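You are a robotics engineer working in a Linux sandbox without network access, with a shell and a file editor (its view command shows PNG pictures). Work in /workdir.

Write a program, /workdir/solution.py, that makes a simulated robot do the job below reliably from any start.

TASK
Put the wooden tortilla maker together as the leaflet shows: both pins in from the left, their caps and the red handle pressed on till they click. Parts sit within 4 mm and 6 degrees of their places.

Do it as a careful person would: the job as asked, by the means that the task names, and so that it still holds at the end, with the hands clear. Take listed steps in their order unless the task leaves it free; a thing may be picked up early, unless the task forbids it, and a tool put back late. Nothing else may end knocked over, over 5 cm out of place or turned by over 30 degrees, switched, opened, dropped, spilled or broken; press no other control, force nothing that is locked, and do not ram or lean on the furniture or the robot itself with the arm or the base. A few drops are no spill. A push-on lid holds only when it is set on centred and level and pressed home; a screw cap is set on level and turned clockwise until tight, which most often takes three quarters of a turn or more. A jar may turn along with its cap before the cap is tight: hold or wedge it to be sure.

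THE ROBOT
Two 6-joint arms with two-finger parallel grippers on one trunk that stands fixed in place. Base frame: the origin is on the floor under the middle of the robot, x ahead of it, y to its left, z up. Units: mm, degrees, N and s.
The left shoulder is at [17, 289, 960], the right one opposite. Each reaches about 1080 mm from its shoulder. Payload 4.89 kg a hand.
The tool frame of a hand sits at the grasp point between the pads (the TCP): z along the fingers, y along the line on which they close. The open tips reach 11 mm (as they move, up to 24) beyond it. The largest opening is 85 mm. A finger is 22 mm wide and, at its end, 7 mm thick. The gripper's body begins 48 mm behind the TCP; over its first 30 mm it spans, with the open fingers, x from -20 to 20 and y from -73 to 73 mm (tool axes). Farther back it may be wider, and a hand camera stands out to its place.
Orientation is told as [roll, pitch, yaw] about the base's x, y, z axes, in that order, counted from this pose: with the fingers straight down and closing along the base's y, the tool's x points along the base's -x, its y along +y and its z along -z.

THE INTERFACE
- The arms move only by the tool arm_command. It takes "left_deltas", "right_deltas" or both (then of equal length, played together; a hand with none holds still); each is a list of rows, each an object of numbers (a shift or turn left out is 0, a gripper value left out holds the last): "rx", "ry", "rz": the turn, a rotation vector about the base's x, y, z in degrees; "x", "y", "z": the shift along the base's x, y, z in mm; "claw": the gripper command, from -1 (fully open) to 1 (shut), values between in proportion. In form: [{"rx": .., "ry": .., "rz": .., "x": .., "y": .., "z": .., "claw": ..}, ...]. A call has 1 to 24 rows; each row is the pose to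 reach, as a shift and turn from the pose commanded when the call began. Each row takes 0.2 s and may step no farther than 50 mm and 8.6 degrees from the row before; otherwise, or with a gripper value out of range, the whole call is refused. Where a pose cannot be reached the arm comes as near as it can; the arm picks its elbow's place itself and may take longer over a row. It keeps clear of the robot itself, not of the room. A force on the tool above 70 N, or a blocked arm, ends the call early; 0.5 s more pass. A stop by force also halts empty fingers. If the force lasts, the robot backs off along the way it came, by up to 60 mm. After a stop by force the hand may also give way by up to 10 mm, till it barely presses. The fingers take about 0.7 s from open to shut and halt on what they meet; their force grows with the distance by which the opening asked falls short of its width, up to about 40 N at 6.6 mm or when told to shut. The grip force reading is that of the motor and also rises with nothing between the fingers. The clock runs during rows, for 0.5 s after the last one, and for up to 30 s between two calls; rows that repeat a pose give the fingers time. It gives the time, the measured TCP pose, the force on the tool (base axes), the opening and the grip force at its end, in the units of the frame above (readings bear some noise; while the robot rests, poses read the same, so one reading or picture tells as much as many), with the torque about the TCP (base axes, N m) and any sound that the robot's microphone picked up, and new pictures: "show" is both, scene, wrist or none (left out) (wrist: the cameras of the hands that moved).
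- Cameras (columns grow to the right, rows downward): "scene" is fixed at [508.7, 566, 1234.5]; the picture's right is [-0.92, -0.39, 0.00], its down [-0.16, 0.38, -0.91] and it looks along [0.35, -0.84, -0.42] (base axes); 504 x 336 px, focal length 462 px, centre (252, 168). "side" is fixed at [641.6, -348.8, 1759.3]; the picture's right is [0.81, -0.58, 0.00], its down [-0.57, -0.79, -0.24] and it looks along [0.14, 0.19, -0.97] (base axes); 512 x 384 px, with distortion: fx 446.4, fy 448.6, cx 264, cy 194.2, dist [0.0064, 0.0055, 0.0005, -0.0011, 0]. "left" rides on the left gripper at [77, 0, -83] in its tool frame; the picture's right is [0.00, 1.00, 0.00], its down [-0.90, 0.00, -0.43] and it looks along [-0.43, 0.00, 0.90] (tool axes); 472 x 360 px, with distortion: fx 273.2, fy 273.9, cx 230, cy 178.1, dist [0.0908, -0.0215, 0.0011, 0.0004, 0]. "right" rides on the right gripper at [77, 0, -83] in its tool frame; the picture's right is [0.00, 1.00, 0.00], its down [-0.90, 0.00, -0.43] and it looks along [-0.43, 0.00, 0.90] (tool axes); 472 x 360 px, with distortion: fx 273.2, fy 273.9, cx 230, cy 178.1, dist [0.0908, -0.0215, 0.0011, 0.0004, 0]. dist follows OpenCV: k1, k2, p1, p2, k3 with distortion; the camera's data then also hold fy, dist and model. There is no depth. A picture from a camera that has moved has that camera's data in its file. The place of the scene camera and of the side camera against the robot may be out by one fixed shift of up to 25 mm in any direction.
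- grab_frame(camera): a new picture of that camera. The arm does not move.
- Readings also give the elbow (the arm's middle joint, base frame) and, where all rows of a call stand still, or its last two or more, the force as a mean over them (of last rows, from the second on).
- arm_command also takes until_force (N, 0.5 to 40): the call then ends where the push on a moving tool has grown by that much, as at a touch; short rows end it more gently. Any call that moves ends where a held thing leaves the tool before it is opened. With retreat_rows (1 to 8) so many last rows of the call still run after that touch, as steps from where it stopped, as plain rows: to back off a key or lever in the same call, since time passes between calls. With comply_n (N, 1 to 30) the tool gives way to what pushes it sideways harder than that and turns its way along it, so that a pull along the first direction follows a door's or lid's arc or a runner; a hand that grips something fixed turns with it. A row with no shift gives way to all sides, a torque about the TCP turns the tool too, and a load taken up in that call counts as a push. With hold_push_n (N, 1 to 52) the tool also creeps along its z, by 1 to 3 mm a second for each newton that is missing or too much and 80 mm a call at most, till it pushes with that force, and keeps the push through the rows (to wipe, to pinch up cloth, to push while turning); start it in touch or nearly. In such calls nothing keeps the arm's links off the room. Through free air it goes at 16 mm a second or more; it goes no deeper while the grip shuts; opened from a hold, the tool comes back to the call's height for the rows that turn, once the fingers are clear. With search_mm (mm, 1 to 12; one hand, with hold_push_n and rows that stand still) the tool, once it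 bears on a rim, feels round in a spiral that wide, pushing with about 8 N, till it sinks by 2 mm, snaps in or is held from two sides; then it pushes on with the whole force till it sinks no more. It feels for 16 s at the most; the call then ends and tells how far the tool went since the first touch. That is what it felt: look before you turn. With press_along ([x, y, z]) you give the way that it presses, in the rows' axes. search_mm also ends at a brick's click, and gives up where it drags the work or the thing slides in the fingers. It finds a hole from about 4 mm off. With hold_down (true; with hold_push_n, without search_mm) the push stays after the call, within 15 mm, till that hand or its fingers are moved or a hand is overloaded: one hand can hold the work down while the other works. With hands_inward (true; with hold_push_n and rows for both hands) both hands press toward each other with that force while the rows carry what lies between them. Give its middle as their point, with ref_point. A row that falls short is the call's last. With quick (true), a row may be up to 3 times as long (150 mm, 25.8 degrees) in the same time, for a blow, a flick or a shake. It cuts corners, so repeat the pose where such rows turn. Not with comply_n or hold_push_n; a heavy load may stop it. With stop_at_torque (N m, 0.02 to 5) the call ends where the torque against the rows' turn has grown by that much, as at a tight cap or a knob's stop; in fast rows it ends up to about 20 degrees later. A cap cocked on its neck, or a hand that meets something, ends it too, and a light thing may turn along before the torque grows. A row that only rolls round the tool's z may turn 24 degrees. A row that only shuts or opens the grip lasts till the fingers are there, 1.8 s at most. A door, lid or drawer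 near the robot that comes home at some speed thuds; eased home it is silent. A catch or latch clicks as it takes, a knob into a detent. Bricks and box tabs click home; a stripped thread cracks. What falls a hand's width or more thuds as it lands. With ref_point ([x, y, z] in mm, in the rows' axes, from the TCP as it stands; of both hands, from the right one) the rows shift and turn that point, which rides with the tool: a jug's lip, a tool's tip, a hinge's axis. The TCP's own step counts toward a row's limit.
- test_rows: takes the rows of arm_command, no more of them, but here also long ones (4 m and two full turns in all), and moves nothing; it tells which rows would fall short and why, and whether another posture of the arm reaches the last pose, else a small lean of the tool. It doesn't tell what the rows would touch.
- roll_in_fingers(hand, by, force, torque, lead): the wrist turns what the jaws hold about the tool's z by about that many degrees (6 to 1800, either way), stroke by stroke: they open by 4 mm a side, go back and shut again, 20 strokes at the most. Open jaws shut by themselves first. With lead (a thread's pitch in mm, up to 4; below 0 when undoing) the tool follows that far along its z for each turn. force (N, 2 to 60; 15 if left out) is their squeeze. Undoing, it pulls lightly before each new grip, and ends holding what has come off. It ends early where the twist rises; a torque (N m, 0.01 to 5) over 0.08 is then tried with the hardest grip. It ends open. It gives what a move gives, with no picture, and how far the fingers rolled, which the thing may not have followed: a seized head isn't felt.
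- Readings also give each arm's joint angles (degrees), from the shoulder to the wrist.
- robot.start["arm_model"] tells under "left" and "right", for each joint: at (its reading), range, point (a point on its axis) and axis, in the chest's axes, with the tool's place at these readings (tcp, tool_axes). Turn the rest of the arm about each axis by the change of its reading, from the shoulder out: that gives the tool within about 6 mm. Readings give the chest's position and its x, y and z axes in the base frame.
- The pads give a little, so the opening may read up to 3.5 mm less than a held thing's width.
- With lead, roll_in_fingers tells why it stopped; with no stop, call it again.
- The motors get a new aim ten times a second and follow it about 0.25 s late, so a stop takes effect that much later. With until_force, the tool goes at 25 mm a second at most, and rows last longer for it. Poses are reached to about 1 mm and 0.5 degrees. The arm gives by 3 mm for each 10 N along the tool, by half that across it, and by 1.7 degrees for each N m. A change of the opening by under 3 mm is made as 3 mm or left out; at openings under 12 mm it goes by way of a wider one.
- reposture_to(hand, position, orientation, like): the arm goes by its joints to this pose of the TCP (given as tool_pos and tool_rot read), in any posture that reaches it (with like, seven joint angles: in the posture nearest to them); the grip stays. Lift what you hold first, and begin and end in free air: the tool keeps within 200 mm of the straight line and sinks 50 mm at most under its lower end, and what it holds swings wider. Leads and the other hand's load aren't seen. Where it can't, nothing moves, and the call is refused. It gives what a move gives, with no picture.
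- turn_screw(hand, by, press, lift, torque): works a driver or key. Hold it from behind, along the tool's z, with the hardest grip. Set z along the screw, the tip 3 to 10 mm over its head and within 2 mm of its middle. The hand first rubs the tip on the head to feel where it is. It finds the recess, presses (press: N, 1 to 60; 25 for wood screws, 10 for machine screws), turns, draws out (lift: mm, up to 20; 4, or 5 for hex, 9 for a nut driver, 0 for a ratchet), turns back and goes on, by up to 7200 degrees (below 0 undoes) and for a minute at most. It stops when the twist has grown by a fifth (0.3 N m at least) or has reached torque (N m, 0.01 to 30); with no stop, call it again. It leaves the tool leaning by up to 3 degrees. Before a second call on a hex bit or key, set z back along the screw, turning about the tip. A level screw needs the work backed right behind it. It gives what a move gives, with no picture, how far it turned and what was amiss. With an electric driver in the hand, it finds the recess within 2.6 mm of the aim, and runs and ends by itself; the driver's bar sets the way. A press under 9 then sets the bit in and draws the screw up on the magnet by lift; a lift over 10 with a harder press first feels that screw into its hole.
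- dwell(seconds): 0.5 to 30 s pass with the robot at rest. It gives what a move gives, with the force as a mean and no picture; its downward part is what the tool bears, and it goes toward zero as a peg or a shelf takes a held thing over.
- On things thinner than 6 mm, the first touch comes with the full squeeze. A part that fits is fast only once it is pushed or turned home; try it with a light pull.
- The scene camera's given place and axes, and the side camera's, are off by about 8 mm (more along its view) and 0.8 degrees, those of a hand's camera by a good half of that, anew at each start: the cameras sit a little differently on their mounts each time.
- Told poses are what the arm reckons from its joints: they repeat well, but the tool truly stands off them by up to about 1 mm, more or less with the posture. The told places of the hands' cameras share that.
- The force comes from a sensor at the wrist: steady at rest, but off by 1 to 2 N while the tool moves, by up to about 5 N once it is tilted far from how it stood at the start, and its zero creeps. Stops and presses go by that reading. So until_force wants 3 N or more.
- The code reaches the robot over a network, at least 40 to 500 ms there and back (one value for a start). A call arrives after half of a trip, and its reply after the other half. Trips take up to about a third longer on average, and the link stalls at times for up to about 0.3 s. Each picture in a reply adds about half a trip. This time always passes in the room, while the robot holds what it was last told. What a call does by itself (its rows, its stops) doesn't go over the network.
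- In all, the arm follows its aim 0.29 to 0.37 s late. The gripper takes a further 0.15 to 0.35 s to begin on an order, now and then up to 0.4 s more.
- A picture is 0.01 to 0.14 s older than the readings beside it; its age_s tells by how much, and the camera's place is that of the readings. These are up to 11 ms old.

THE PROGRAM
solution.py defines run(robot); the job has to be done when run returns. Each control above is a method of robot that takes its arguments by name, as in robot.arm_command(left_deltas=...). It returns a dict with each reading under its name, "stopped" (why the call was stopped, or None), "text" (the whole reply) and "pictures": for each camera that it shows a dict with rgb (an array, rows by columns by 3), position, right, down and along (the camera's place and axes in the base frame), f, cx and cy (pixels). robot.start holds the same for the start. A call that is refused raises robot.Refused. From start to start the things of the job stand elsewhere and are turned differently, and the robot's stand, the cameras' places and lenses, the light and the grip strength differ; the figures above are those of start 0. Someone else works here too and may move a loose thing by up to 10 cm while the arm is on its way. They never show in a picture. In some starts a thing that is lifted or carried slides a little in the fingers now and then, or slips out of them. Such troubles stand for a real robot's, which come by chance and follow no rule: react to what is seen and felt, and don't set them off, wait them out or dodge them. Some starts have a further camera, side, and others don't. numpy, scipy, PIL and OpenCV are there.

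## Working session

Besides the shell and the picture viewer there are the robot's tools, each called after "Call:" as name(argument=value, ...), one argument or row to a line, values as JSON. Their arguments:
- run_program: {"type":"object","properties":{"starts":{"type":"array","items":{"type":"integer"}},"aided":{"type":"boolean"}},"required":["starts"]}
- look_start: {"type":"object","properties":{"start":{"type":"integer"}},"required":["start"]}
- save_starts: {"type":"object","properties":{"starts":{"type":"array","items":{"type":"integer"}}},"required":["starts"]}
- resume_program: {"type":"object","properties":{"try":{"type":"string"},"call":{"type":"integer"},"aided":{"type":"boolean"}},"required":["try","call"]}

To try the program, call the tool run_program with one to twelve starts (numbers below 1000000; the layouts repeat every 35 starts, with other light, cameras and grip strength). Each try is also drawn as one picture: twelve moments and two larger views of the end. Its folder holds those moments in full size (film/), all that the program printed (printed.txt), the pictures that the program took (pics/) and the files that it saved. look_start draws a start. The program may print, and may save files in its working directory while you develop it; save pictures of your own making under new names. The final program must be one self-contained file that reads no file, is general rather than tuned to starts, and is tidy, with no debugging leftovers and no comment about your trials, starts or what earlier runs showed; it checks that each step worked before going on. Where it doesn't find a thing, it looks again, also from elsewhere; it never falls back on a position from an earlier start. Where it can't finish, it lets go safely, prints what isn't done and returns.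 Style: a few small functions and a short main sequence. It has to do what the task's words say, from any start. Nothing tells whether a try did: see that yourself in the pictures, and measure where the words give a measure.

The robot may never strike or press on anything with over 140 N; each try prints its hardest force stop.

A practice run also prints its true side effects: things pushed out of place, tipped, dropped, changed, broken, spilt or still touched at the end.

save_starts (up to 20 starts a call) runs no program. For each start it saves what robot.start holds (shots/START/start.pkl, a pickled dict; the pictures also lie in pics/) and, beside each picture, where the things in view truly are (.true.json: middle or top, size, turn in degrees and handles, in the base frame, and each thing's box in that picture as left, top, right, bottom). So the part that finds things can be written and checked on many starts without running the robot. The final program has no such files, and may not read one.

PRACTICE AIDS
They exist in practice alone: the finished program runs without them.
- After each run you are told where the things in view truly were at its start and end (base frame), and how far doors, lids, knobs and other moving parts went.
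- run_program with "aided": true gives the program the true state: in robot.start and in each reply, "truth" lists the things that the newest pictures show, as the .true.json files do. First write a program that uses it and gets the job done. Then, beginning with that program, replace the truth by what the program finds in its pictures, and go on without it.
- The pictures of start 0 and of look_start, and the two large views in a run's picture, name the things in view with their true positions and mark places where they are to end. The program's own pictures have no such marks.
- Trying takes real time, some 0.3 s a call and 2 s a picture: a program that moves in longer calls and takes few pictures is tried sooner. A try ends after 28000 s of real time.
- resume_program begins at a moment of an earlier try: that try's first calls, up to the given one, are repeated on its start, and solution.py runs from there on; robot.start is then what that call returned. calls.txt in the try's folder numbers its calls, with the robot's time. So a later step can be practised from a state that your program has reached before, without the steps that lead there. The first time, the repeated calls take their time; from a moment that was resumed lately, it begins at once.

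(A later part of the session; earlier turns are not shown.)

```bash
cd /workdir && cat src/10_geom.py src/20_parts.py src/30_arm.py
```

```text
import collections
import functools
import itertools

import cv2
import numpy as np
from scipy import ndimage
from scipy.spatial.transform import Rotation


# ---------------------------------------------------------------- poses

def pose(x=0.0, y=0.0, z=0.0, roll=0.0, pitch=0.0, yaw=0.0):
    T = np.eye(4)
    T[:3, 3] = x, y, z
    if roll or pitch or yaw:
        T[:3, :3] = Rotation.from_euler("xyz", [roll, pitch, yaw], degrees=True).as_matrix()
    return T


def twist(v):
    """The pose of a shift (mm) and a rotation vector (degrees)."""
    T = pose(*v[:3])
    T[:3, :3] = cv2.Rodrigues(np.radians(np.asarray(v[3:], float)))[0]
    return T


def inverse(T):
    I = np.eye(4)
    I[:3, :3] = T[:3, :3].T
    I[:3, 3] = -T[:3, 3] @ T[:3, :3]
    return I


def apply(T, points):
    return np.asarray(points, float) @ T[:3, :3].T + T[:3, 3]


def turn_between(A, B):
    return Rotation.from_matrix(B[:3, :3] @ A[:3, :3].T).as_rotvec(degrees=True)


def heading(T):
    return float(np.degrees(np.arctan2(T[1, 0], T[0, 0])))


def norm(v):
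    return np.linalg.norm(v, axis=-1)


def unit(v):
    return v / np.maximum(norm(v), 1e-9)[..., None]


def wrap(angle):
    return (angle + 180) % 360 - 180


# ---------------------------------------------------------------- shapes

FAR = 22.0


class Prism:
    """A convex outline drawn out along one axis."""

    def __init__(self, axis, low, high, outline):
        n = len(outline)
        a, b = (np.insert(np.array(outline, float), axis, end, axis=1) for end in sorted((low, high)))
        along = np.tile(np.eye(3)[axis], (n, 1))
        side = unit(np.cross(np.roll(a, -1, 0) - a, along))
        side *= np.sign(side[0] @ (a[0] - a.mean(0)))
        self.corners = np.r_[a, b]
        self.normals = np.r_[side, -along[:1], along[:1]]
        self.offsets = (self.corners @ self.normals.T).max(0)
        self.edges = np.r_[np.stack([a, np.roll(a, -1, 0), side, -along], 1),
                           np.stack([b, np.roll(b, -1, 0), side, along], 1),
                           np.stack([a, b, side, np.roll(side, 1, 0)], 1)]

    def clearance(self, points):
        return (self.normals @ points.T - self.offsets[:, None]).max(0)

    def lies_beside(self, points):
        return ((points @ self.normals.T).min(0) - self.offsets).max() > FAR

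    def hides(self, points, eye):
        gap = points @ self.normals.T - self.offsets + 0.15
        rate = (eye - points) @ self.normals.T
        t = -gap / np.where(abs(rate) < 1e-9, 1e-9, rate)
        return np.where(rate <= -1e-9, t, 0).max(1) < np.where(rate > -1e-9, t, 1).min(1)


def box(x0, x1, y0, y1, z0, z1):
    return Prism(2, z0, z1, [(x0, y0), (x1, y0), (x1, y1), (x0, y1)])


def ring(u, v, radius, sides=24, start=0.0):
    angles = np.radians(start + np.arange(sides) * 360 / sides)
    return np.c_[u + radius * np.cos(angles), v + radius * np.sin(angles)]


def arch(y0, y1, x, z, radius, foot):
    return Prism(1, y0, y1, [(x + radius, foot), *ring(x, z, radius)[:13], (x - radius, foot)])


def rim(axis, at, facing, u, v, radius):
    """The edges of a hole's mouth."""
    a = np.insert(ring(u, v, radius * 1.035, 12), axis, at, axis=1)
    normal = np.tile(np.eye(3)[axis] * facing, (12, 1))
    return np.stack([a, np.roll(a, -1, 0), normal, normal], 1)


class Shape:
    """A part as a union of prisms, with sample points on the edges that a camera can see."""

    def __init__(self, prisms, rims=(), spacing=4.0, outline_only=False):
        self.prisms = prisms
        self.corners = np.concatenate([p.corners for p in prisms])
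        self.bounds = box(*np.c_[self.corners.min(0), self.corners.max(0)].ravel())
        self.middle = np.r_[self.bounds.corners.mean(0)[:2], prisms[0].corners[:, 2].mean()]
        self.radius = norm(self.corners - self.middle).max()
        self.edges = np.concatenate([p.edges for p in prisms] + list(rims))
        counts = np.maximum(1, np.round(norm(self.edges[:, 1] - self.edges[:, 0]) / spacing)).astype(int)
        index = np.repeat(np.arange(len(counts)), counts)
        share = np.concatenate([(np.arange(n) + 0.5) / n for n in counts])[:, None]
        a, b, n1, n2 = self.edges[index].transpose(1, 0, 2)
        points = a + (b - a) * share
        bend = (n1 * n2).sum(1)
        is_rim = bend > 0.9999
        keep = is_rim | (self.clearance(points + 0.2 * (n1 + n2)) > 0)
        for u, v in ((n1, n2), (n2, n1)):
            keep &= (bend > 0.8) | (self.clearance(points + 0.4 * u - 0.1 * v) > 0)
        self.index, self.share = index[keep], share[keep]
        self.points, self.tangents, self.n1, self.n2 = points[keep], unit(b - a)[keep], n1[keep], n2[keep]
        self.sharp, self.is_rim = (is_rim | (bend < 0.8))[keep] & (not outline_only), is_rim[keep]

    def clearance(self, points):
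        return np.min([p.clearance(points) for p in self.prisms], axis=0)

    def nearest(self, points):
        near = points[self.bounds.clearance(points) < FAR]
        return self.clearance(near).min(initial=FAR) if len(near) else FAR

    def hides(self, points, eye, skip_last=False):
        hidden = self.bounds.hides(points, eye)
        if hidden.any():
            hidden[hidden] = np.any([p.hides(points[hidden], eye) for p in self.prisms[:len(self.prisms) - skip_last]], axis=0)
        return hidden

    def seen_from(self, eye):
        sight = eye - self.points
        front1, front2 = (sight * self.n1).sum(1) > 0, (sight * self.n2).sum(1) > 0
        index = np.flatnonzero((front1 != front2) | (self.sharp & front1))
        return index[~self.hides(self.points[index], eye)]


def gap_between(a, A, b, B):
    """About how far two shapes are apart, up to FAR; negative where they overlap."""
    M = inverse(B) @ A
    corners = apply(M, a.corners)
    if b.bounds.lies_beside(corners) or all(prism.lies_beside(corners) for prism in b.prisms):
        return FAR
    return min(b.nearest(np.r_[corners, apply(M, a.points)]), a.nearest(apply(inverse(M), b.points)))


# ---------------------------------------------------------------- the kit
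# Boards, block and lever: x runs from the hinge to the fork, y to the left, z up.
# Pins, caps and handle: x is the way in which they are pushed on.

TABLE = 740.0
HINGE_X, HINGE_Z, BOARD_Y = -100.0, 37.0, 80.0
FORK_X, FORK_Z, FORK_Y = 94.0, 79.2, 32.0
PIN_LENGTH = {"long pin": 172.0, "short pin": 76.0}
HEAD = 14.0

# Where the parts belong: the block on the top board, the handle on the lever, the others on the bottom board.
SEATS = {
    "top board": pose(HINGE_X, 0, 25), "block": pose(80, 0, 19), "lever": pose(FORK_X, 0, FORK_Z), "handle": pose(-217),
    "long pin": pose(HINGE_X, BOARD_Y, HINGE_Z, yaw=-90), "short pin": pose(FORK_X, FORK_Y, FORK_Z, yaw=-90),
}
HANDLE_END = SEATS["handle"] @ pose(-34)
BEHIND_BAR = SEATS["top board"] @ pose(133, 0, 28, yaw=180)


def far_side_of(seat):
    """Where a pin comes out, facing back along it."""
    return seat @ pose(2 * seat[1, 3], yaw=180)


def bottom_board():
    prisms = [box(-112.3, 112.3, -79.2, 79.2, 4, 25), box(78, 110, -12.8, 12.8, 25, 67.2), box(107, 110, -12.8, 12.8, 67.2, 76.5)]
    rims = []
    for s in (1, -1):
        for x, z, radius, inner, outer in ((HINGE_X, HINGE_Z, 13, 31.3, 79.8), (FORK_X, FORK_Z, 16, 12.8, 31.8)):
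            prisms.append(arch(s * inner, s * outer, x, z, radius, 25))
            rims += [rim(1, s * outer, s, x, z, 4.4), rim(1, s * inner, -s, x, z, 4.4)]
    return Shape(prisms, rims)


def top_board():
    prisms = [box(14.5, 176, -79, 79, 0, 19), Prism(1, -30, 30, ring(0, 12, 11.9)), box(6, 14.5, -30, 30, 0, 19), box(117, 133, -60, 60, 19, 34.5)]
    prisms += [Prism(2, 19, 33.7, ring(80, y, 4.1, 12)) for y in (30, -30)]
    return Shape(prisms, [rim(1, s * 30, s, 0, 12, 4.4) for s in (1, -1)])


def lever(eye_axis):
    prisms = [box(-185.3, -7.4, -11.3, 11.3, -11.6, 11.6), Prism(eye_axis, -11.6, 11.6, ring(0, 0, 11.6)), Prism(0, -211, -185.3, ring(0, 0, 6.9))]
    return Shape(prisms, [rim(eye_axis, s * 11.6, s, 0, 0, 4.3) for s in (1, -1)])


def octagon(radius):
    return ring(0, 0, radius / np.cos(np.pi / 8), 8, 22.5)


def pin(length):
    prisms = [Prism(0, 0, length - 2, ring(0, 0, 4, 16)), Prism(0, 1.5 - HEAD, 0, octagon(9)), Prism(0, -HEAD, 1.5 - HEAD, octagon(7.5))]
    return Shape(prisms, spacing=2.5, outline_only=True)


def socket(half_length, radius, bore):
    return Shape([Prism(0, -half_length, half_length, octagon(radius))], [rim(0, half_length + 1, 1, 0, 0, bore)], spacing=radius / 5)


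SHAPES = {
    "bottom board": bottom_board(), "top board": top_board(), "lever": lever(1),
    "block": Shape([box(-13.8, 13.8, -45.9, 45.9, 0, 23)], [rim(2, 23, 1, 0, y, 4.6) for y in (30, -30)], spacing=3),
    "long pin": pin(PIN_LENGTH["long pin"]), "short pin": pin(PIN_LENGTH["short pin"]),
    "cap": socket(7.4, 9, 4.1), "handle": socket(29.9, 14, 7),
    "tipped lever": lever(2), "tipped cap": Shape([Prism(2, -7.4, 7.4, octagon(9))], spacing=1.8),
    "tipped block": Shape([box(-11.5, 11.5, -45.9, 45.9, 0, 27.6)], [rim(0, s * 11.5, s, y, 13.8, 4.6) for y in (30, -30) for s in (1, -1)], spacing=3),
}

# A part that has fallen may lie a quarter turn off. These are the poses that the upright part then has in the tipped one.
UPRIGHT = {
    "lever": [pose(roll=turn) for turn in (90, -90)], "cap": [pose(pitch=turn) for turn in (90, -90)],
    "block": [pose(z=13.8, pitch=turn) @ pose(z=-11.5) for turn in (90, -90)],
}


# ---------------------------------------------------------------- the arms

DOWN = np.diag([-1.0, 1.0, -1.0, 1.0])
UP = np.array([0.0, 0.0, 1.0])
CAMERA = (77.0, 0.0, -83.0)


def fingertip(width):
    """How far the fingers reach beyond the TCP at an opening."""
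    return np.sqrt(57 ** 2 - (width / 2 - 6.3) ** 2) - 33


def leaning(T):
    """Splits a tool pose's turn into its lean from straight down (a rotation vector) and its yaw."""
    z = T[:3, 2]
    lean = unit(np.cross(-UP, z)) * np.degrees(np.arccos(np.clip(-z[2], -1, 1)))
    return lean, heading(twist(np.r_[0, 0, 0, -lean]) @ T @ DOWN)


def shifted(T, by):
    return pose(*by) @ T


class Arm:
    """Kinematics and commands of one arm."""

    def __init__(self, robot, side, readings, sounds):
        self.robot, self.side, self.readings, self.sounds = robot, side, readings, sounds
        model = robot.start["arm_model"][side]
        points, axes = np.array(model["point"]), np.array(model["axis"])
        self.base = points[0] + robot.start["chest position"]
        self.offset = (points[6] - points[0]) @ axes[1]
        self.links = norm(np.cross(points[3] - points[1], axes[1])), norm(np.cross(points[4] - points[3], axes[1]))
        self.wrist = norm(np.cross(points[6] - points[5], axes[6]))
        self.tool = norm(np.cross(model["tcp"] - points[5], axes[5]))
        self.aimed = self.T

    @property
    def T(self):
        return pose(*self.readings[self.side + "_tool_pos"], *self.readings[self.side + "_tool_rot"]) @ DOWN

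    @property
    def width(self):
        return self.readings[self.side + "_gripper_width"]

    @property
    def force(self):
        return np.array(self.readings.get(self.side + "_mean force", self.readings[self.side + "_force"]))

    def bearing(self, T):
        """The direction in which the arm's plane points, in radians."""
        d = T[:3, 3] - self.tool * T[:3, 2] - self.base
        return np.arctan2(d[1], d[0]) - np.arcsin(np.clip(self.offset / np.hypot(d[0], d[1]), -1, 1))

    def wrist_points(self, T):
        bearing = self.bearing(T)
        across = np.array([-np.sin(bearing), np.cos(bearing), 0])
        last = T[:3, 3] - self.tool * T[:3, 2]
        middle = last - self.wrist * unit(np.cross(T[:3, 2], across))
        return last, middle, middle - self.offset * across

    def slack(self, T):
        """By how many mm the arm could stretch farther at this pose; negative where it cannot take it."""
        last, middle, first = self.wrist_points(T)
        forward = unit(last - middle)
        if forward @ T[:3, 0] > np.cos(np.radians(12)) or abs(unit(middle - first) @ T[:3, 2]) > 0.92 or forward[2] > 0.95:
            return -1.0
        return sum(self.links) - 12 - norm(first - self.base)

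    def within_reach(self, T):
        return shifted(T, 1.2 * min(self.slack(T) - 1, 0) * unit((T[:3, 3] - self.base) * [1, 1, 0]))

    def bones(self, T):
        """Points along the arm's middle line, from the shoulder to the gripper's body."""
        last, middle, first = self.wrist_points(T)
        span = first - self.base
        rise = np.sqrt(max(np.mean(self.links) ** 2 - span @ span / 4, 0))
        elbow = self.base + span / 2 + rise * unit(np.cross(span, np.cross(UP, span)))
        joints = [elbow, (elbow + first) / 2, first, middle, last, last + 120 * T[:3, 2]]
        return np.concatenate([np.linspace(a, b, 5) for a, b in zip(joints, joints[1:])])

    def line(self, A, B, step, turn):
        """Poses from A to B on which the last joint does not pass its end."""
        ends = []
        for T in (A, B):
            lean, yaw = leaning(T)
            bearing = np.degrees(self.bearing(T))
            ends.append(np.r_[T[:3, 3], lean, bearing + wrap(yaw - bearing)])
        change = ends[1] - ends[0]
        count = int(max(norm(change[:3]) / step, (norm(change[3:6]) + abs(change[6])) / turn)) + 1
        stops = ends[0] + np.outer(np.arange(1, count + 1) / count, change)
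        return [twist(v[:6]) @ pose(yaw=v[6]) @ DOWN for v in stops]

    def command(self, rows, **options):
        reply = self.robot.arm_command(**{self.side + "_deltas": rows}, **options)
        self.readings.clear()
        self.readings.update(reply)
        self.sounds.add(str(reply.get("heard")))
        note(self, rows, options, reply)  #DBG
        return reply

    def trim(self, share):
        """Draws the reckoning of the commanded pose toward the measured one."""
        by = share * np.r_[self.T[:3, 3] - self.aimed[:3, 3], turn_between(self.aimed, self.T)]
        self.aimed = pose(*self.aimed[:3, 3]) @ twist(by) @ shifted(self.aimed, -self.aimed[:3, 3])

    def follow(self, poses, **options):
        """Runs through the poses; tells whether it got to the last one."""
        keys = "x", "y", "z", "rx", "ry", "rz"
        for batch in (poses[i:i + 24] for i in range(0, len(poses), 24)):
            rows = [dict(zip(keys, map(float, np.r_[T[:3, 3] - self.aimed[:3, 3], turn_between(self.aimed, T)]))) for T in batch]
            if self.command(rows, **options)["stopped"] or norm(self.T[:3, 3] - batch[-1][:3, 3]) > 5 + 0.35 * norm(self.force):
                self.trim(1)
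                return False
            self.aimed = batch[-1]
        return True

    def move(self, T, step=40, turn=8, **options):
        return self.follow(self.line(self.aimed, T, step, turn), **options)

    def open_to(self, width):
        self.command([{"claw": float(np.clip(1 - width / 42.5, -1, 1))}])
```

```bash
cd /workdir && cat src/60_plan.py src/70_job.py
```

```text
# ---------------------------------------------------------------- choosing grips and ways

DOWELS = (80, 0, 28)
WEAK, NO_LIFT = 200, 400

# For each kind of part: the point between the pads, the jaws' turn, the width, the room under that point, a cost.
GRIP_POINTS = {
    "bottom board": [((FORK_X, 0, 68), 0, 64, 16, 0), ((FORK_X, 25, 70), 90, 32, 10, 60), ((FORK_X, -25, 70), 90, 32, 10, 60)],
    "top board": [((125, y, 28), 90, 16, 7.5, cost) for y, cost in ((0, 0), (20, 25), (-20, 25), (48, NO_LIFT), (-48, NO_LIFT))]
    + [(DOWELS, 0, 68, 7.5, 15), ((-4, 0, 12), 0, 60, 8, NO_LIFT)],
    "block": [((0, y, 13), 90, 28, 9, abs(y) ** 2 / 20) for y in (0, 20, -20, 38, -38)],
    "lever": [((x, 0, 0), 0, 24, 8, abs(x + 75) / 3) for x in (-75, -100, -50, -130, -160)] + [((-5, 0, 0), 0, 24, 8, NO_LIFT), ((-204, 0, 0), 0, 14, 8, NO_LIFT)],
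    "long pin": [((x, 0, 0), 0, 8, room, abs(105 - x) / 2 + 9 * (4.5 - room)) for x in (105, 85, 60, 25, 150) for room in (4.5, 2.8)],
    "short pin": [((x, 0, 0), 0, 8, room, x - 15 + 5 * (6 - room)) for x in (15, 20, 32) for room in (6, 3)],
    "cap": [((-4.5, 0, 0), 0, 18, room, 5 * (7.5 - room)) for room in (7.5, 4.5)] + [((0, 0, 0), 90, 17, 7.5, 60)],
    "handle": [((x, 0, 0), 0, 28, 11, abs(x + 10)) for x in (-10, -22, 5, 18)] + [((0, 0, 0), 90, 62, 11, 60)],
    "tipped block": [((0, y, 14), 90, 23, 9, abs(y)) for y in (20, -20, 38, -38)],
    "tipped lever": [((x, 0, 0), 0, 24, 8, abs(x + 95) / 2) for x in (-55, -135, -165, -30)],
    "tipped cap": [((0, 0, 0), 0, 18, 7.5, 0)],
}
BEST_TILT = {"cap": 10, "handle": 20}
ROUND = ("long pin", "short pin", "cap", "handle")
HOVER = 65.0
ASTRIDE = 42
SHARED = np.array([740.0, 20.0])
BONE_RADII = np.repeat([65, 70, 80, 75, 50], 5)

Grip = collections.namedtuple("Grip", "T width cost")
Plan = collections.namedtuple("Plan", "arm grip opening taken put")


class Trouble(Exception):
    """A step did not go as planned."""


@functools.lru_cache(None)
def grips(kind):
    """The hand's poses on a part, the best first. Leaning pads take the short dowels with their lowest corner, which bears little."""
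    found = []
    for (point, jaws, width, room, cost), flip, tilt in itertools.product(GRIP_POINTS[kind], (0, 180), range(-40, 41, 10)):
        sine = np.sin(np.radians(tilt))
        bite = (room - 11 * abs(sine)) / np.cos(np.radians(tilt))
        T = pose(12 * sine * (point == DOWELS)) @ pose(*point, 0, -tilt, jaws) @ pose(yaw=flip) @ DOWN @ pose(z=bite - fingertip(width))
        cost += abs(tilt - BEST_TILT.get(kind, 0)) ** 1.5 / 4 + flip / 6 * (kind in ROUND) + WEAK * (point == DOWELS and abs(tilt) > 20)
        found.append(Grip(T, width, cost))
    return sorted(found, key=lambda grip: grip.cost)


@functools.lru_cache(None)
def symmetries(kind):
    """The turns under which a part stays the same, the smallest first."""
    if kind in ROUND:
        return [pose(roll=roll) for roll in sorted(range(-35, 36, 7), key=abs)]
    return [pose(yaw=yaw) for yaw in range(0, 360, {"block": 180, "tipped cap": 45}.get(kind, 360))]


@functools.lru_cache(None)
def hand(width):
    tip, half = fingertip(width), width / 2
    return Shape(gripper(width).prisms + [box(-11, 11, s * half, s * (half + 7), tip - 37, tip) for s in (1, -1)], spacing=12)


def height_of(shape, T):
    return apply(T, shape.corners)[:, 2].min() - TABLE


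def hand_fits(scene, T, width, margin, ignore=()):
    shape = hand(round(width))
    return height_of(shape, T) > min(margin, 0.7) and scene.gap(shape, T, ignore) > margin


def hands_apart(arm, T, width, other, U, other_width, margin):
    a, b, hand_a, hand_b = arm.bones(T), other.bones(U), hand(round(width)), hand(round(other_width))
    gaps = [norm(a[:, None] - b) - BONE_RADII[:, None] - BONE_RADII]
    gaps += [shape.clearance(apply(inverse(V), bones[:20])) - 65 for shape, V, bones in ((hand_a, T, b), (hand_b, U, a))]
    return min(gap.min() for gap in gaps) > margin and gap_between(hand_a, T, hand_b, U) > margin


def way_to_take(scene, arm, part, T, grip):
    """The turn and the opening with which the hand gets at a part that lies at T, if any. Closing jaws may swivel a light, long part."""
    turns = [(turn, 0) for turn in symmetries(part.kind)[:7]]
    if part.name in (*PIN_LENGTH, "lever", "block") and not part.on:
        centre = pose(*apply(grip.T, (0, 0, 20)))
        turns += [(centre @ pose(yaw=yaw) @ inverse(centre), abs(yaw) * (0.42 + grip.width / 100)) for yaw in (20, -20, 40, -40)]
    for turn, wider in turns:
        tool = T @ turn @ grip.T
        if min(arm.slack(tool), arm.slack(shifted(tool, 30 * UP))) > 5 and (not wider or scene.has_room(part, T @ turn, 2)):
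            for room, margin in ((22, 5), (14, 3), (8, 1.5)):
                opening = min(85, grip.width + room + wider)
                if all(hand_fits(scene, tool @ pose(z=-back), opening, margin, [part]) for back in (0, 20, HOVER)):
                    return turn, opening
    return None


def way_to_put(scene, arm, part, stops, grip, margin=1):
    """The turn with which the hand can lead a part through the stops and let go at the last, if any."""
    for turn in symmetries(part.kind):
        tools = [T @ turn @ grip.T for T in stops]
        if all(arm.slack(tool) > 6 * margin for tool in tools) and all(hand_fits(scene, tool, min(85, grip.width + 10), 2 * margin - 1, scene.group(part)) for tool in tools):
            return turn
    return None


def holds(part, arms, limit=WEAK):
    """The grips up to a cost, but for the one with which the last attempt has failed."""
    return [(grip, arm) for grip in grips(part.kind) if grip.cost < limit and grip is not part.shunned for arm in arms]


def plan_transfer(scene, options, part, T, stops):
    """The best of these grips and arms to bring a part that lies at T through the stops, if any."""
    best, least = None, np.inf
    for grip, arm in options:
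        if grip.cost >= least:
            break
        put = way_to_put(scene, arm, part, stops, grip)
        take = None if put is None else way_to_take(scene, arm, part, T, grip)
        if take:
            slack = min(arm.slack(T @ take[0] @ grip.T), arm.slack(stops[-1] @ put @ grip.T))
            cost = grip.cost + 1.5 * norm(turn_between(pose(), take[0])) + 10 * abs(put[1, 2]) + abs(grip.width + 22 - take[1]) + 400 / (slack + 15)
            if cost < least:
                best, least = Plan(arm, grip, take[1], take[0], put), cost
    return best


def free_spots(scene, part, near, yaws):
    """Poses in which a part can lie clear of the rest, the roomy ones and the nearest to a point first."""
    points = sorted(itertools.product(range(660, 1000, 25), range(-600, 200, 25)), key=lambda xy: norm(xy - near[:2]))
    for margin, (x, y), yaw in itertools.product((18, 9), points, yaws):
        T = lying(part.kind, *apply(pose(x, y, yaw=yaw), -part.shape.middle)[:2], yaw)
        if all(scene.has_room(part, shifted(T, rise * UP), margin) for rise in (0, 30)):
            yield T


def plan_stopover(scene, options, last_arms, part, stops):
    """Where to lay a part down so that a second grip can bring it through the stops, and how to get it there, if any."""
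    T = part.world()
    first = [(grip, arm) for grip, arm in options if way_to_take(scene, arm, part, T, grip)]
    second = [(grip, arm) for grip, arm in holds(part, last_arms) if way_to_put(scene, arm, part, stops, grip) is not None]
    turn = wrap(heading(stops[-1]) - heading(T))
    for spot in free_spots(scene, part, SHARED, heading(T) + np.array([turn, turn / 2, turn / 2 + 180, 0])) if first and second else ():
        if all(any(way_to_take(scene, arm, part, shifted(spot, (8, y, 0)), grip) for grip, arm in second) for y in (8, -8)):
            plan = plan_transfer(scene, first, part, T, [shifted(spot, 30 * UP), spot])
            if plan:
                return plan, spot
    return None, None


def meeting_pose(scene, giver, taker, part, grip, other_grip):
    """A pose of a part in the air at which both hands can hold it with these grips, if any."""
    bisector = unit(grip[:3, 2] + other_grip[:3, 2])
    level = twist(np.r_[0, 0, 0, unit(np.cross(UP, bisector)) * np.degrees(np.arccos(-bisector[2]))]) @ pose(*-part.shape.middle)
    for y, yaw in itertools.product((0, -80), range(0, 360, 30)):
        M = pose(SHARED[0], y, TABLE + 130, yaw=yaw) @ level
        pairs = [(M @ grip @ pose(z=-a), M @ other_grip @ pose(z=-b)) for a, b in ((0, 0), (0, HOVER), (50, 0))]
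        if all(min(giver.slack(A), taker.slack(B)) > 15 and hands_apart(giver, A, 40, taker, B, 60, 12) for A, B in pairs):
            if all(hand_fits(scene, T, 60, 12) for T in pairs[0]) and scene.gap(part.shape, M, [part]) > 12:
                return M
    return None


def plan_handover(scene, arms, part):
    """How one hand takes a tipped part and where the other takes it over by its other pair of faces, if they can."""
    for grip, giver in holds(part, arms):
        take, taker = way_to_take(scene, giver, part, part.T, grip), arms[giver is arms[0]]
        for second, U in itertools.product(grips(part.name)[:40], UPRIGHT[part.name]) if take else ():
            if gap_between(hand(40), grip.T, hand(60), U @ second.T) > 12:
                M = meeting_pose(scene, giver, taker, part, grip.T, U @ second.T)
                if M is not None:
                    return Plan(giver, grip, take[1], take[0], pose()), M, U, second
    raise Trouble(f"there is no way to turn the {part.name} upright")


def plan_tipping(scene, arms, cap):
    """A leaning grip on a cap that stands on its end, and the quarter turn after which the hand leans the other way."""
    for (grip, arm), U in itertools.product(holds(cap, arms), UPRIGHT["cap"]):
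        tool = lying("cap", 0, 0, 0) @ inverse(U) @ grip.T
        take = tool[2, 2] < -0.6 and height_of(hand(30), tool) > -2 and way_to_take(scene, arm, cap, cap.T, grip)
        if take:
            return Plan(arm, grip, take[1], take[0], pose()), U
    raise Trouble("there is no way to lay the cap on its side")


def plan_drag(scene, arms, part, goal):
    """A grip on a part and the poses through which it slides to a goal, if any. Shuffling it lengthwise eases the twist on the grip."""
    start, turn = np.r_[part.T[:2, 3], heading(part.T)], wrap(heading(goal) - heading(part.T))
    margin = min(5, scene.gap(part.shape, part.T, scene.group(part)) - 1)
    for shuffle, angle, share in itertools.product((1.2, 0.6), [turn] + [turn - 360 * np.sign(turn)] * int(abs(turn) > 90), (1, 0, 0.5)):
        shift = np.r_[goal[:2, 3] - start[:2], 0]
        corners = start + np.array([0 * shift, share * shift, share * shift + (0, 0, angle), shift + (0, 0, angle)])
        stops = [lying(part.kind, *v) for a, b in zip(corners, corners[1:]) for v in np.linspace(a, b, int(np.ceil(norm((b - a) / (10, 10, 5)))) + 1)[1:]]
        sideways = [abs(apply(inverse(A) @ B, (HINGE_X, 0, 0))[1]) for A, B in zip(stops, stops[1:] + [goal])]
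        path = [T @ pose(shuffle * way * (-1) ** i) for i, (T, way) in enumerate(zip(stops, sideways))]
        plan = path and all(scene.has_room(part, T, margin) for T in path) and plan_transfer(scene, holds(part, arms, np.inf), part, part.T, path[::-3])
        if plan:
            return plan, [T @ plan.put for T in path]
    return None


def frees(scene, arms, part, thing, T):
    """Whether a thing has room at T, and the part could then be lifted."""
    was, thing.T = thing.T, T
    free = scene.has_room(thing, T, 10) and any(way_to_take(scene, arm, part, part.T, grip) for grip, arm in holds(part, arms))
    thing.T = was
    return free


def ways_to_push(scene, arm, contacts, width, reserve, ignore=()):
    """The hand's poses, in the frame of a contact, in which the fingers' sides push along that frame's x."""
    options = itertools.product((3, 15, 25, 35) + (-7, -15) * (width == ASTRIDE), range(-35, 36, 7), (0, 180))
    for tilt, roll, flip in sorted(options, key=lambda o: 2 * abs(o[0] - 15) + abs(o[1]) + o[2]):
        tool = pose(-5.3, roll=roll) @ pose(pitch=-tilt) @ DOWN @ pose(6.5, 0, 4.5 - fingertip(width), yaw=flip)
        if all(arm.slack(T @ tool) > reserve for T in contacts) and hand_fits(scene, contacts[0] @ tool, width, 2, ignore):
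            yield tool


def suits(scene, arms, T, part, reserve):
    """Whether both hands can work on a pin or the handle while the bottom board is at T."""
    group = scene.group(scene.base) + [part]
    if part.kind == "handle":
        works = [(T @ SEATS["lever"] @ HANDLE_END, 10, 0), (T @ BEHIND_BAR, 6, ASTRIDE)]
    else:
        seat, length = SEATS[part.kind], PIN_LENGTH[part.kind]
        works = [(T @ seat @ pose(-HEAD), length - 30, 0), (T @ far_side_of(seat), 35, 28)]
        if scene.gap(part.shape, T @ seat @ pose(-HEAD - 8 - length), group) < 2:
            return False
    ways = (ways_to_push(scene, arm, [contact @ pose(-before), contact @ pose(25)], width, reserve, group) for arm, (contact, before, width) in zip(arms, works))
    return abs(heading(T)) < 30 and all(next(way, None) is not None for way in ways)


# ---------------------------------------------------------------- the robot at work

REST = {"left": pose(540, 330, 1050) @ DOWN, "right": pose(540, -540, 1050) @ DOWN}
SURVEY = {
    "right": [(790, -150, 1000, 0, 30), (640, -330, 1030, -12, 0), (860, -330, 990, 5, -30), (860, -520, 990, 0, 25), (640, -560, 1030, -12, -20)],
    "left": [(620, -110, 1030, -12, -25), (790, 10, 1000, -5, -40), (660, 100, 1030, -8, 20)],
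}


class Job:
    """Both arms, their cameras and the scene."""

    def __init__(self, robot):
        self.robot, self.readings, self.sounds, self.scene = robot, dict(robot.start), set(), Scene()
        self.left, self.right = self.arms = [Arm(robot, side, self.readings, self.sounds) for side in ("left", "right")]
        self.mounts = {arm.side: np.zeros(6) for arm in self.arms}
        self.survey_shifts, self.tries = itertools.cycle([(0, 0, 0), (-40, 50, -40), (-20, -50, -60)]), 0

    def other(self, arm):
        return self.right if arm is self.left else self.left

    def load(self, arm):
        return next((part for part in self.scene.parts if part.hand == arm.side), None)

    def heard_click(self):
        return any(word in sound for sound in self.sounds for word in ("snap", "click"))

    def look(self, *arms):
        reply = arms[0].command([{"x": 0.0}] * 2, show="wrist", **{arm.side + "_deltas": [{"x": 0.0}] * 2 for arm in arms[1:]})
        tools, widths = {arm.side: arm.T for arm in self.arms}, {arm.side: max(arm.width, 0) for arm in self.arms}
        views = [View(reply["pictures"][arm.side], arm.side, self.mounts[arm.side], tools, widths) for arm in arms]
        for arm in arms:
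            arm.trim(0.4)
        return views

    def is_free(self, arm, T, margin):
        """Whether the hand and its load would be clear of everything at a pose."""
        other, load = self.other(arm), self.load(arm)
        if load and (height_of(load.shape, T @ load.T) < margin or self.scene.gap(load.shape, T @ load.T) < margin):
            return False
        return hand_fits(self.scene, T, arm.width, margin) and hands_apart(arm, T, arm.width, other, other.T, other.width, margin / 2)

    def routes(self, arm, goal):
        """Ways to a pose: straight, then over ever higher arches, which also swing away from the other arm."""
        start, away = arm.aimed, unit((arm.base - self.other(arm).base) * [0, 1, 0])
        if not self.load(arm):
            yield arm.line(start, goal, 30, 8)
        for swing, rise in itertools.product((0, 120), (0, 25, 60, 110, 160)):
            level = min(max(start[2, 3], goal[2, 3]) + rise, TABLE + 320)
            over = [shifted(T, (level - T[2, 3]) * UP) for T in (start, goal)]
            corners = [start, over[0], *(shifted(T, swing * away) for T in over if swing), over[1], goal]
            path = [T for A, B in zip(corners, corners[1:]) for T in arm.line(A, B, 30, 8)]
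            yield [arm.within_reach(T) for T in path[:-1]] + [goal]

    def free_route(self, arm, goal):
        for margin, path in ((margin, path) for margin in (12, 2) for path in self.routes(arm, goal)):
            steps = [T for A, B in zip([arm.T] + path, path) for T in arm.line(A, B, 12, 4)]
            near_end = [min(norm(T[:3, 3] - end[:3, 3]) for end in (arm.T, goal)) for T in steps]
            if all(self.is_free(arm, T, margin * min(1, d / 48) - 1) for T, d in zip(steps, near_end) if d > 1):
                return path
        return None

    def travel(self, arm, goal):
        """Takes the hand to a pose; out of a tight place it first rises gently."""
        path = self.free_route(arm, goal)
        if not path and arm.T[2, 3] < TABLE + 130 and not self.is_free(arm, arm.T, 1):
            arm.move(arm.within_reach(shifted(arm.aimed, 40 * UP)), step=4, until_force=15)
            path = self.free_route(arm, goal)
        if not path:
            raise Trouble(f"the {arm.side} arm has no free way")
        if not arm.follow(path):
            raise Trouble(f"the {arm.side} arm was stopped on its way")

    def rest(self, *arms):
        for arm in arms:
            if norm(arm.T[:3, 3] - REST[arm.side][:3, 3]) > 20:
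                self.travel(arm, REST[arm.side])

    def overview(self, shift=(0, 0, 0)):
        """Pictures of the whole table."""
        views = []
        for arm in (self.right, self.left):
            self.rest(self.other(arm))
            for x, y, z, pitch, yaw in SURVEY[arm.side]:
                self.travel(arm, shifted(pose(x, y, z, 0, pitch, yaw) @ DOWN, shift))
                if arm.width < 80:
                    arm.open_to(85)
                views += self.look(arm)
        return views

    def survey(self):
        """Finds all the parts; what is missed is looked for again from other places."""
        for shift in itertools.islice(self.survey_shifts, 3):
            views = self.overview(shift)
            found = (self.scene.fixtures or self.scene.map_room(views)) and self.scene.find_all(views)
            snap(self, views, "survey")  #DBG
            if found:
                return
        raise Trouble("not all parts are to be seen")

    def vantage(self, arm, point, yaw, spread, tilt, least, avoid=()):
        """A new pose from which the hand's camera sees a point, looking about along the yaw and at about that tilt."""
        other, liked = self.other(arm), spread * (0, 0.7, -0.7)[self.tries % 3]
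        options = itertools.product(np.linspace(-spread, spread, 9), (40, 30, 20, 10), (0, 35, 70, 120, 180), (0, 50, -50, 90, -90))
        for turn, lean, back, aside in sorted(options, key=lambda o: abs(o[0] - liked) + 1.5 * abs(o[1] - tilt) + o[2] / 2 + abs(o[3]) / 4):
            T = pose(*point, 0, -lean, yaw + turn) @ DOWN @ pose(0, aside, -least - back)
            eye = apply(T, CAMERA)
            if arm.slack(T) < 3 or norm(eye - apply(arm.T, CAMERA)) < 80:
                continue
            if not all(hands_apart(arm, T, 85, other, U, other.width + 10, 20) for U in (other.T, *avoid)):
                continue
            screens = [(hand(round(other.width)), other.T)] + [(b.shape, b.world()) for b in self.scene.bodies if not b.hand]
            target = point + 22 * unit(eye - point)
            if hand_fits(self.scene, T, 85, 20) and not any(s.hides(apply(inverse(U), [target]), apply(inverse(U), eye))[0] for s, U in screens):
                log("vantage", arm.side, turn, lean, back, aside)  #DBG
                return T
        return None

    def watch(self, arm, *args, **options):
        """Takes the hand to a vantage, with the fingers out of the picture's middle; tells whether there is one."""
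        T = self.vantage(arm, *args, **options)
        if T is not None:
            self.travel(arm, T)
            if arm.width < 80:
                arm.open_to(85)
        return T is not None
```

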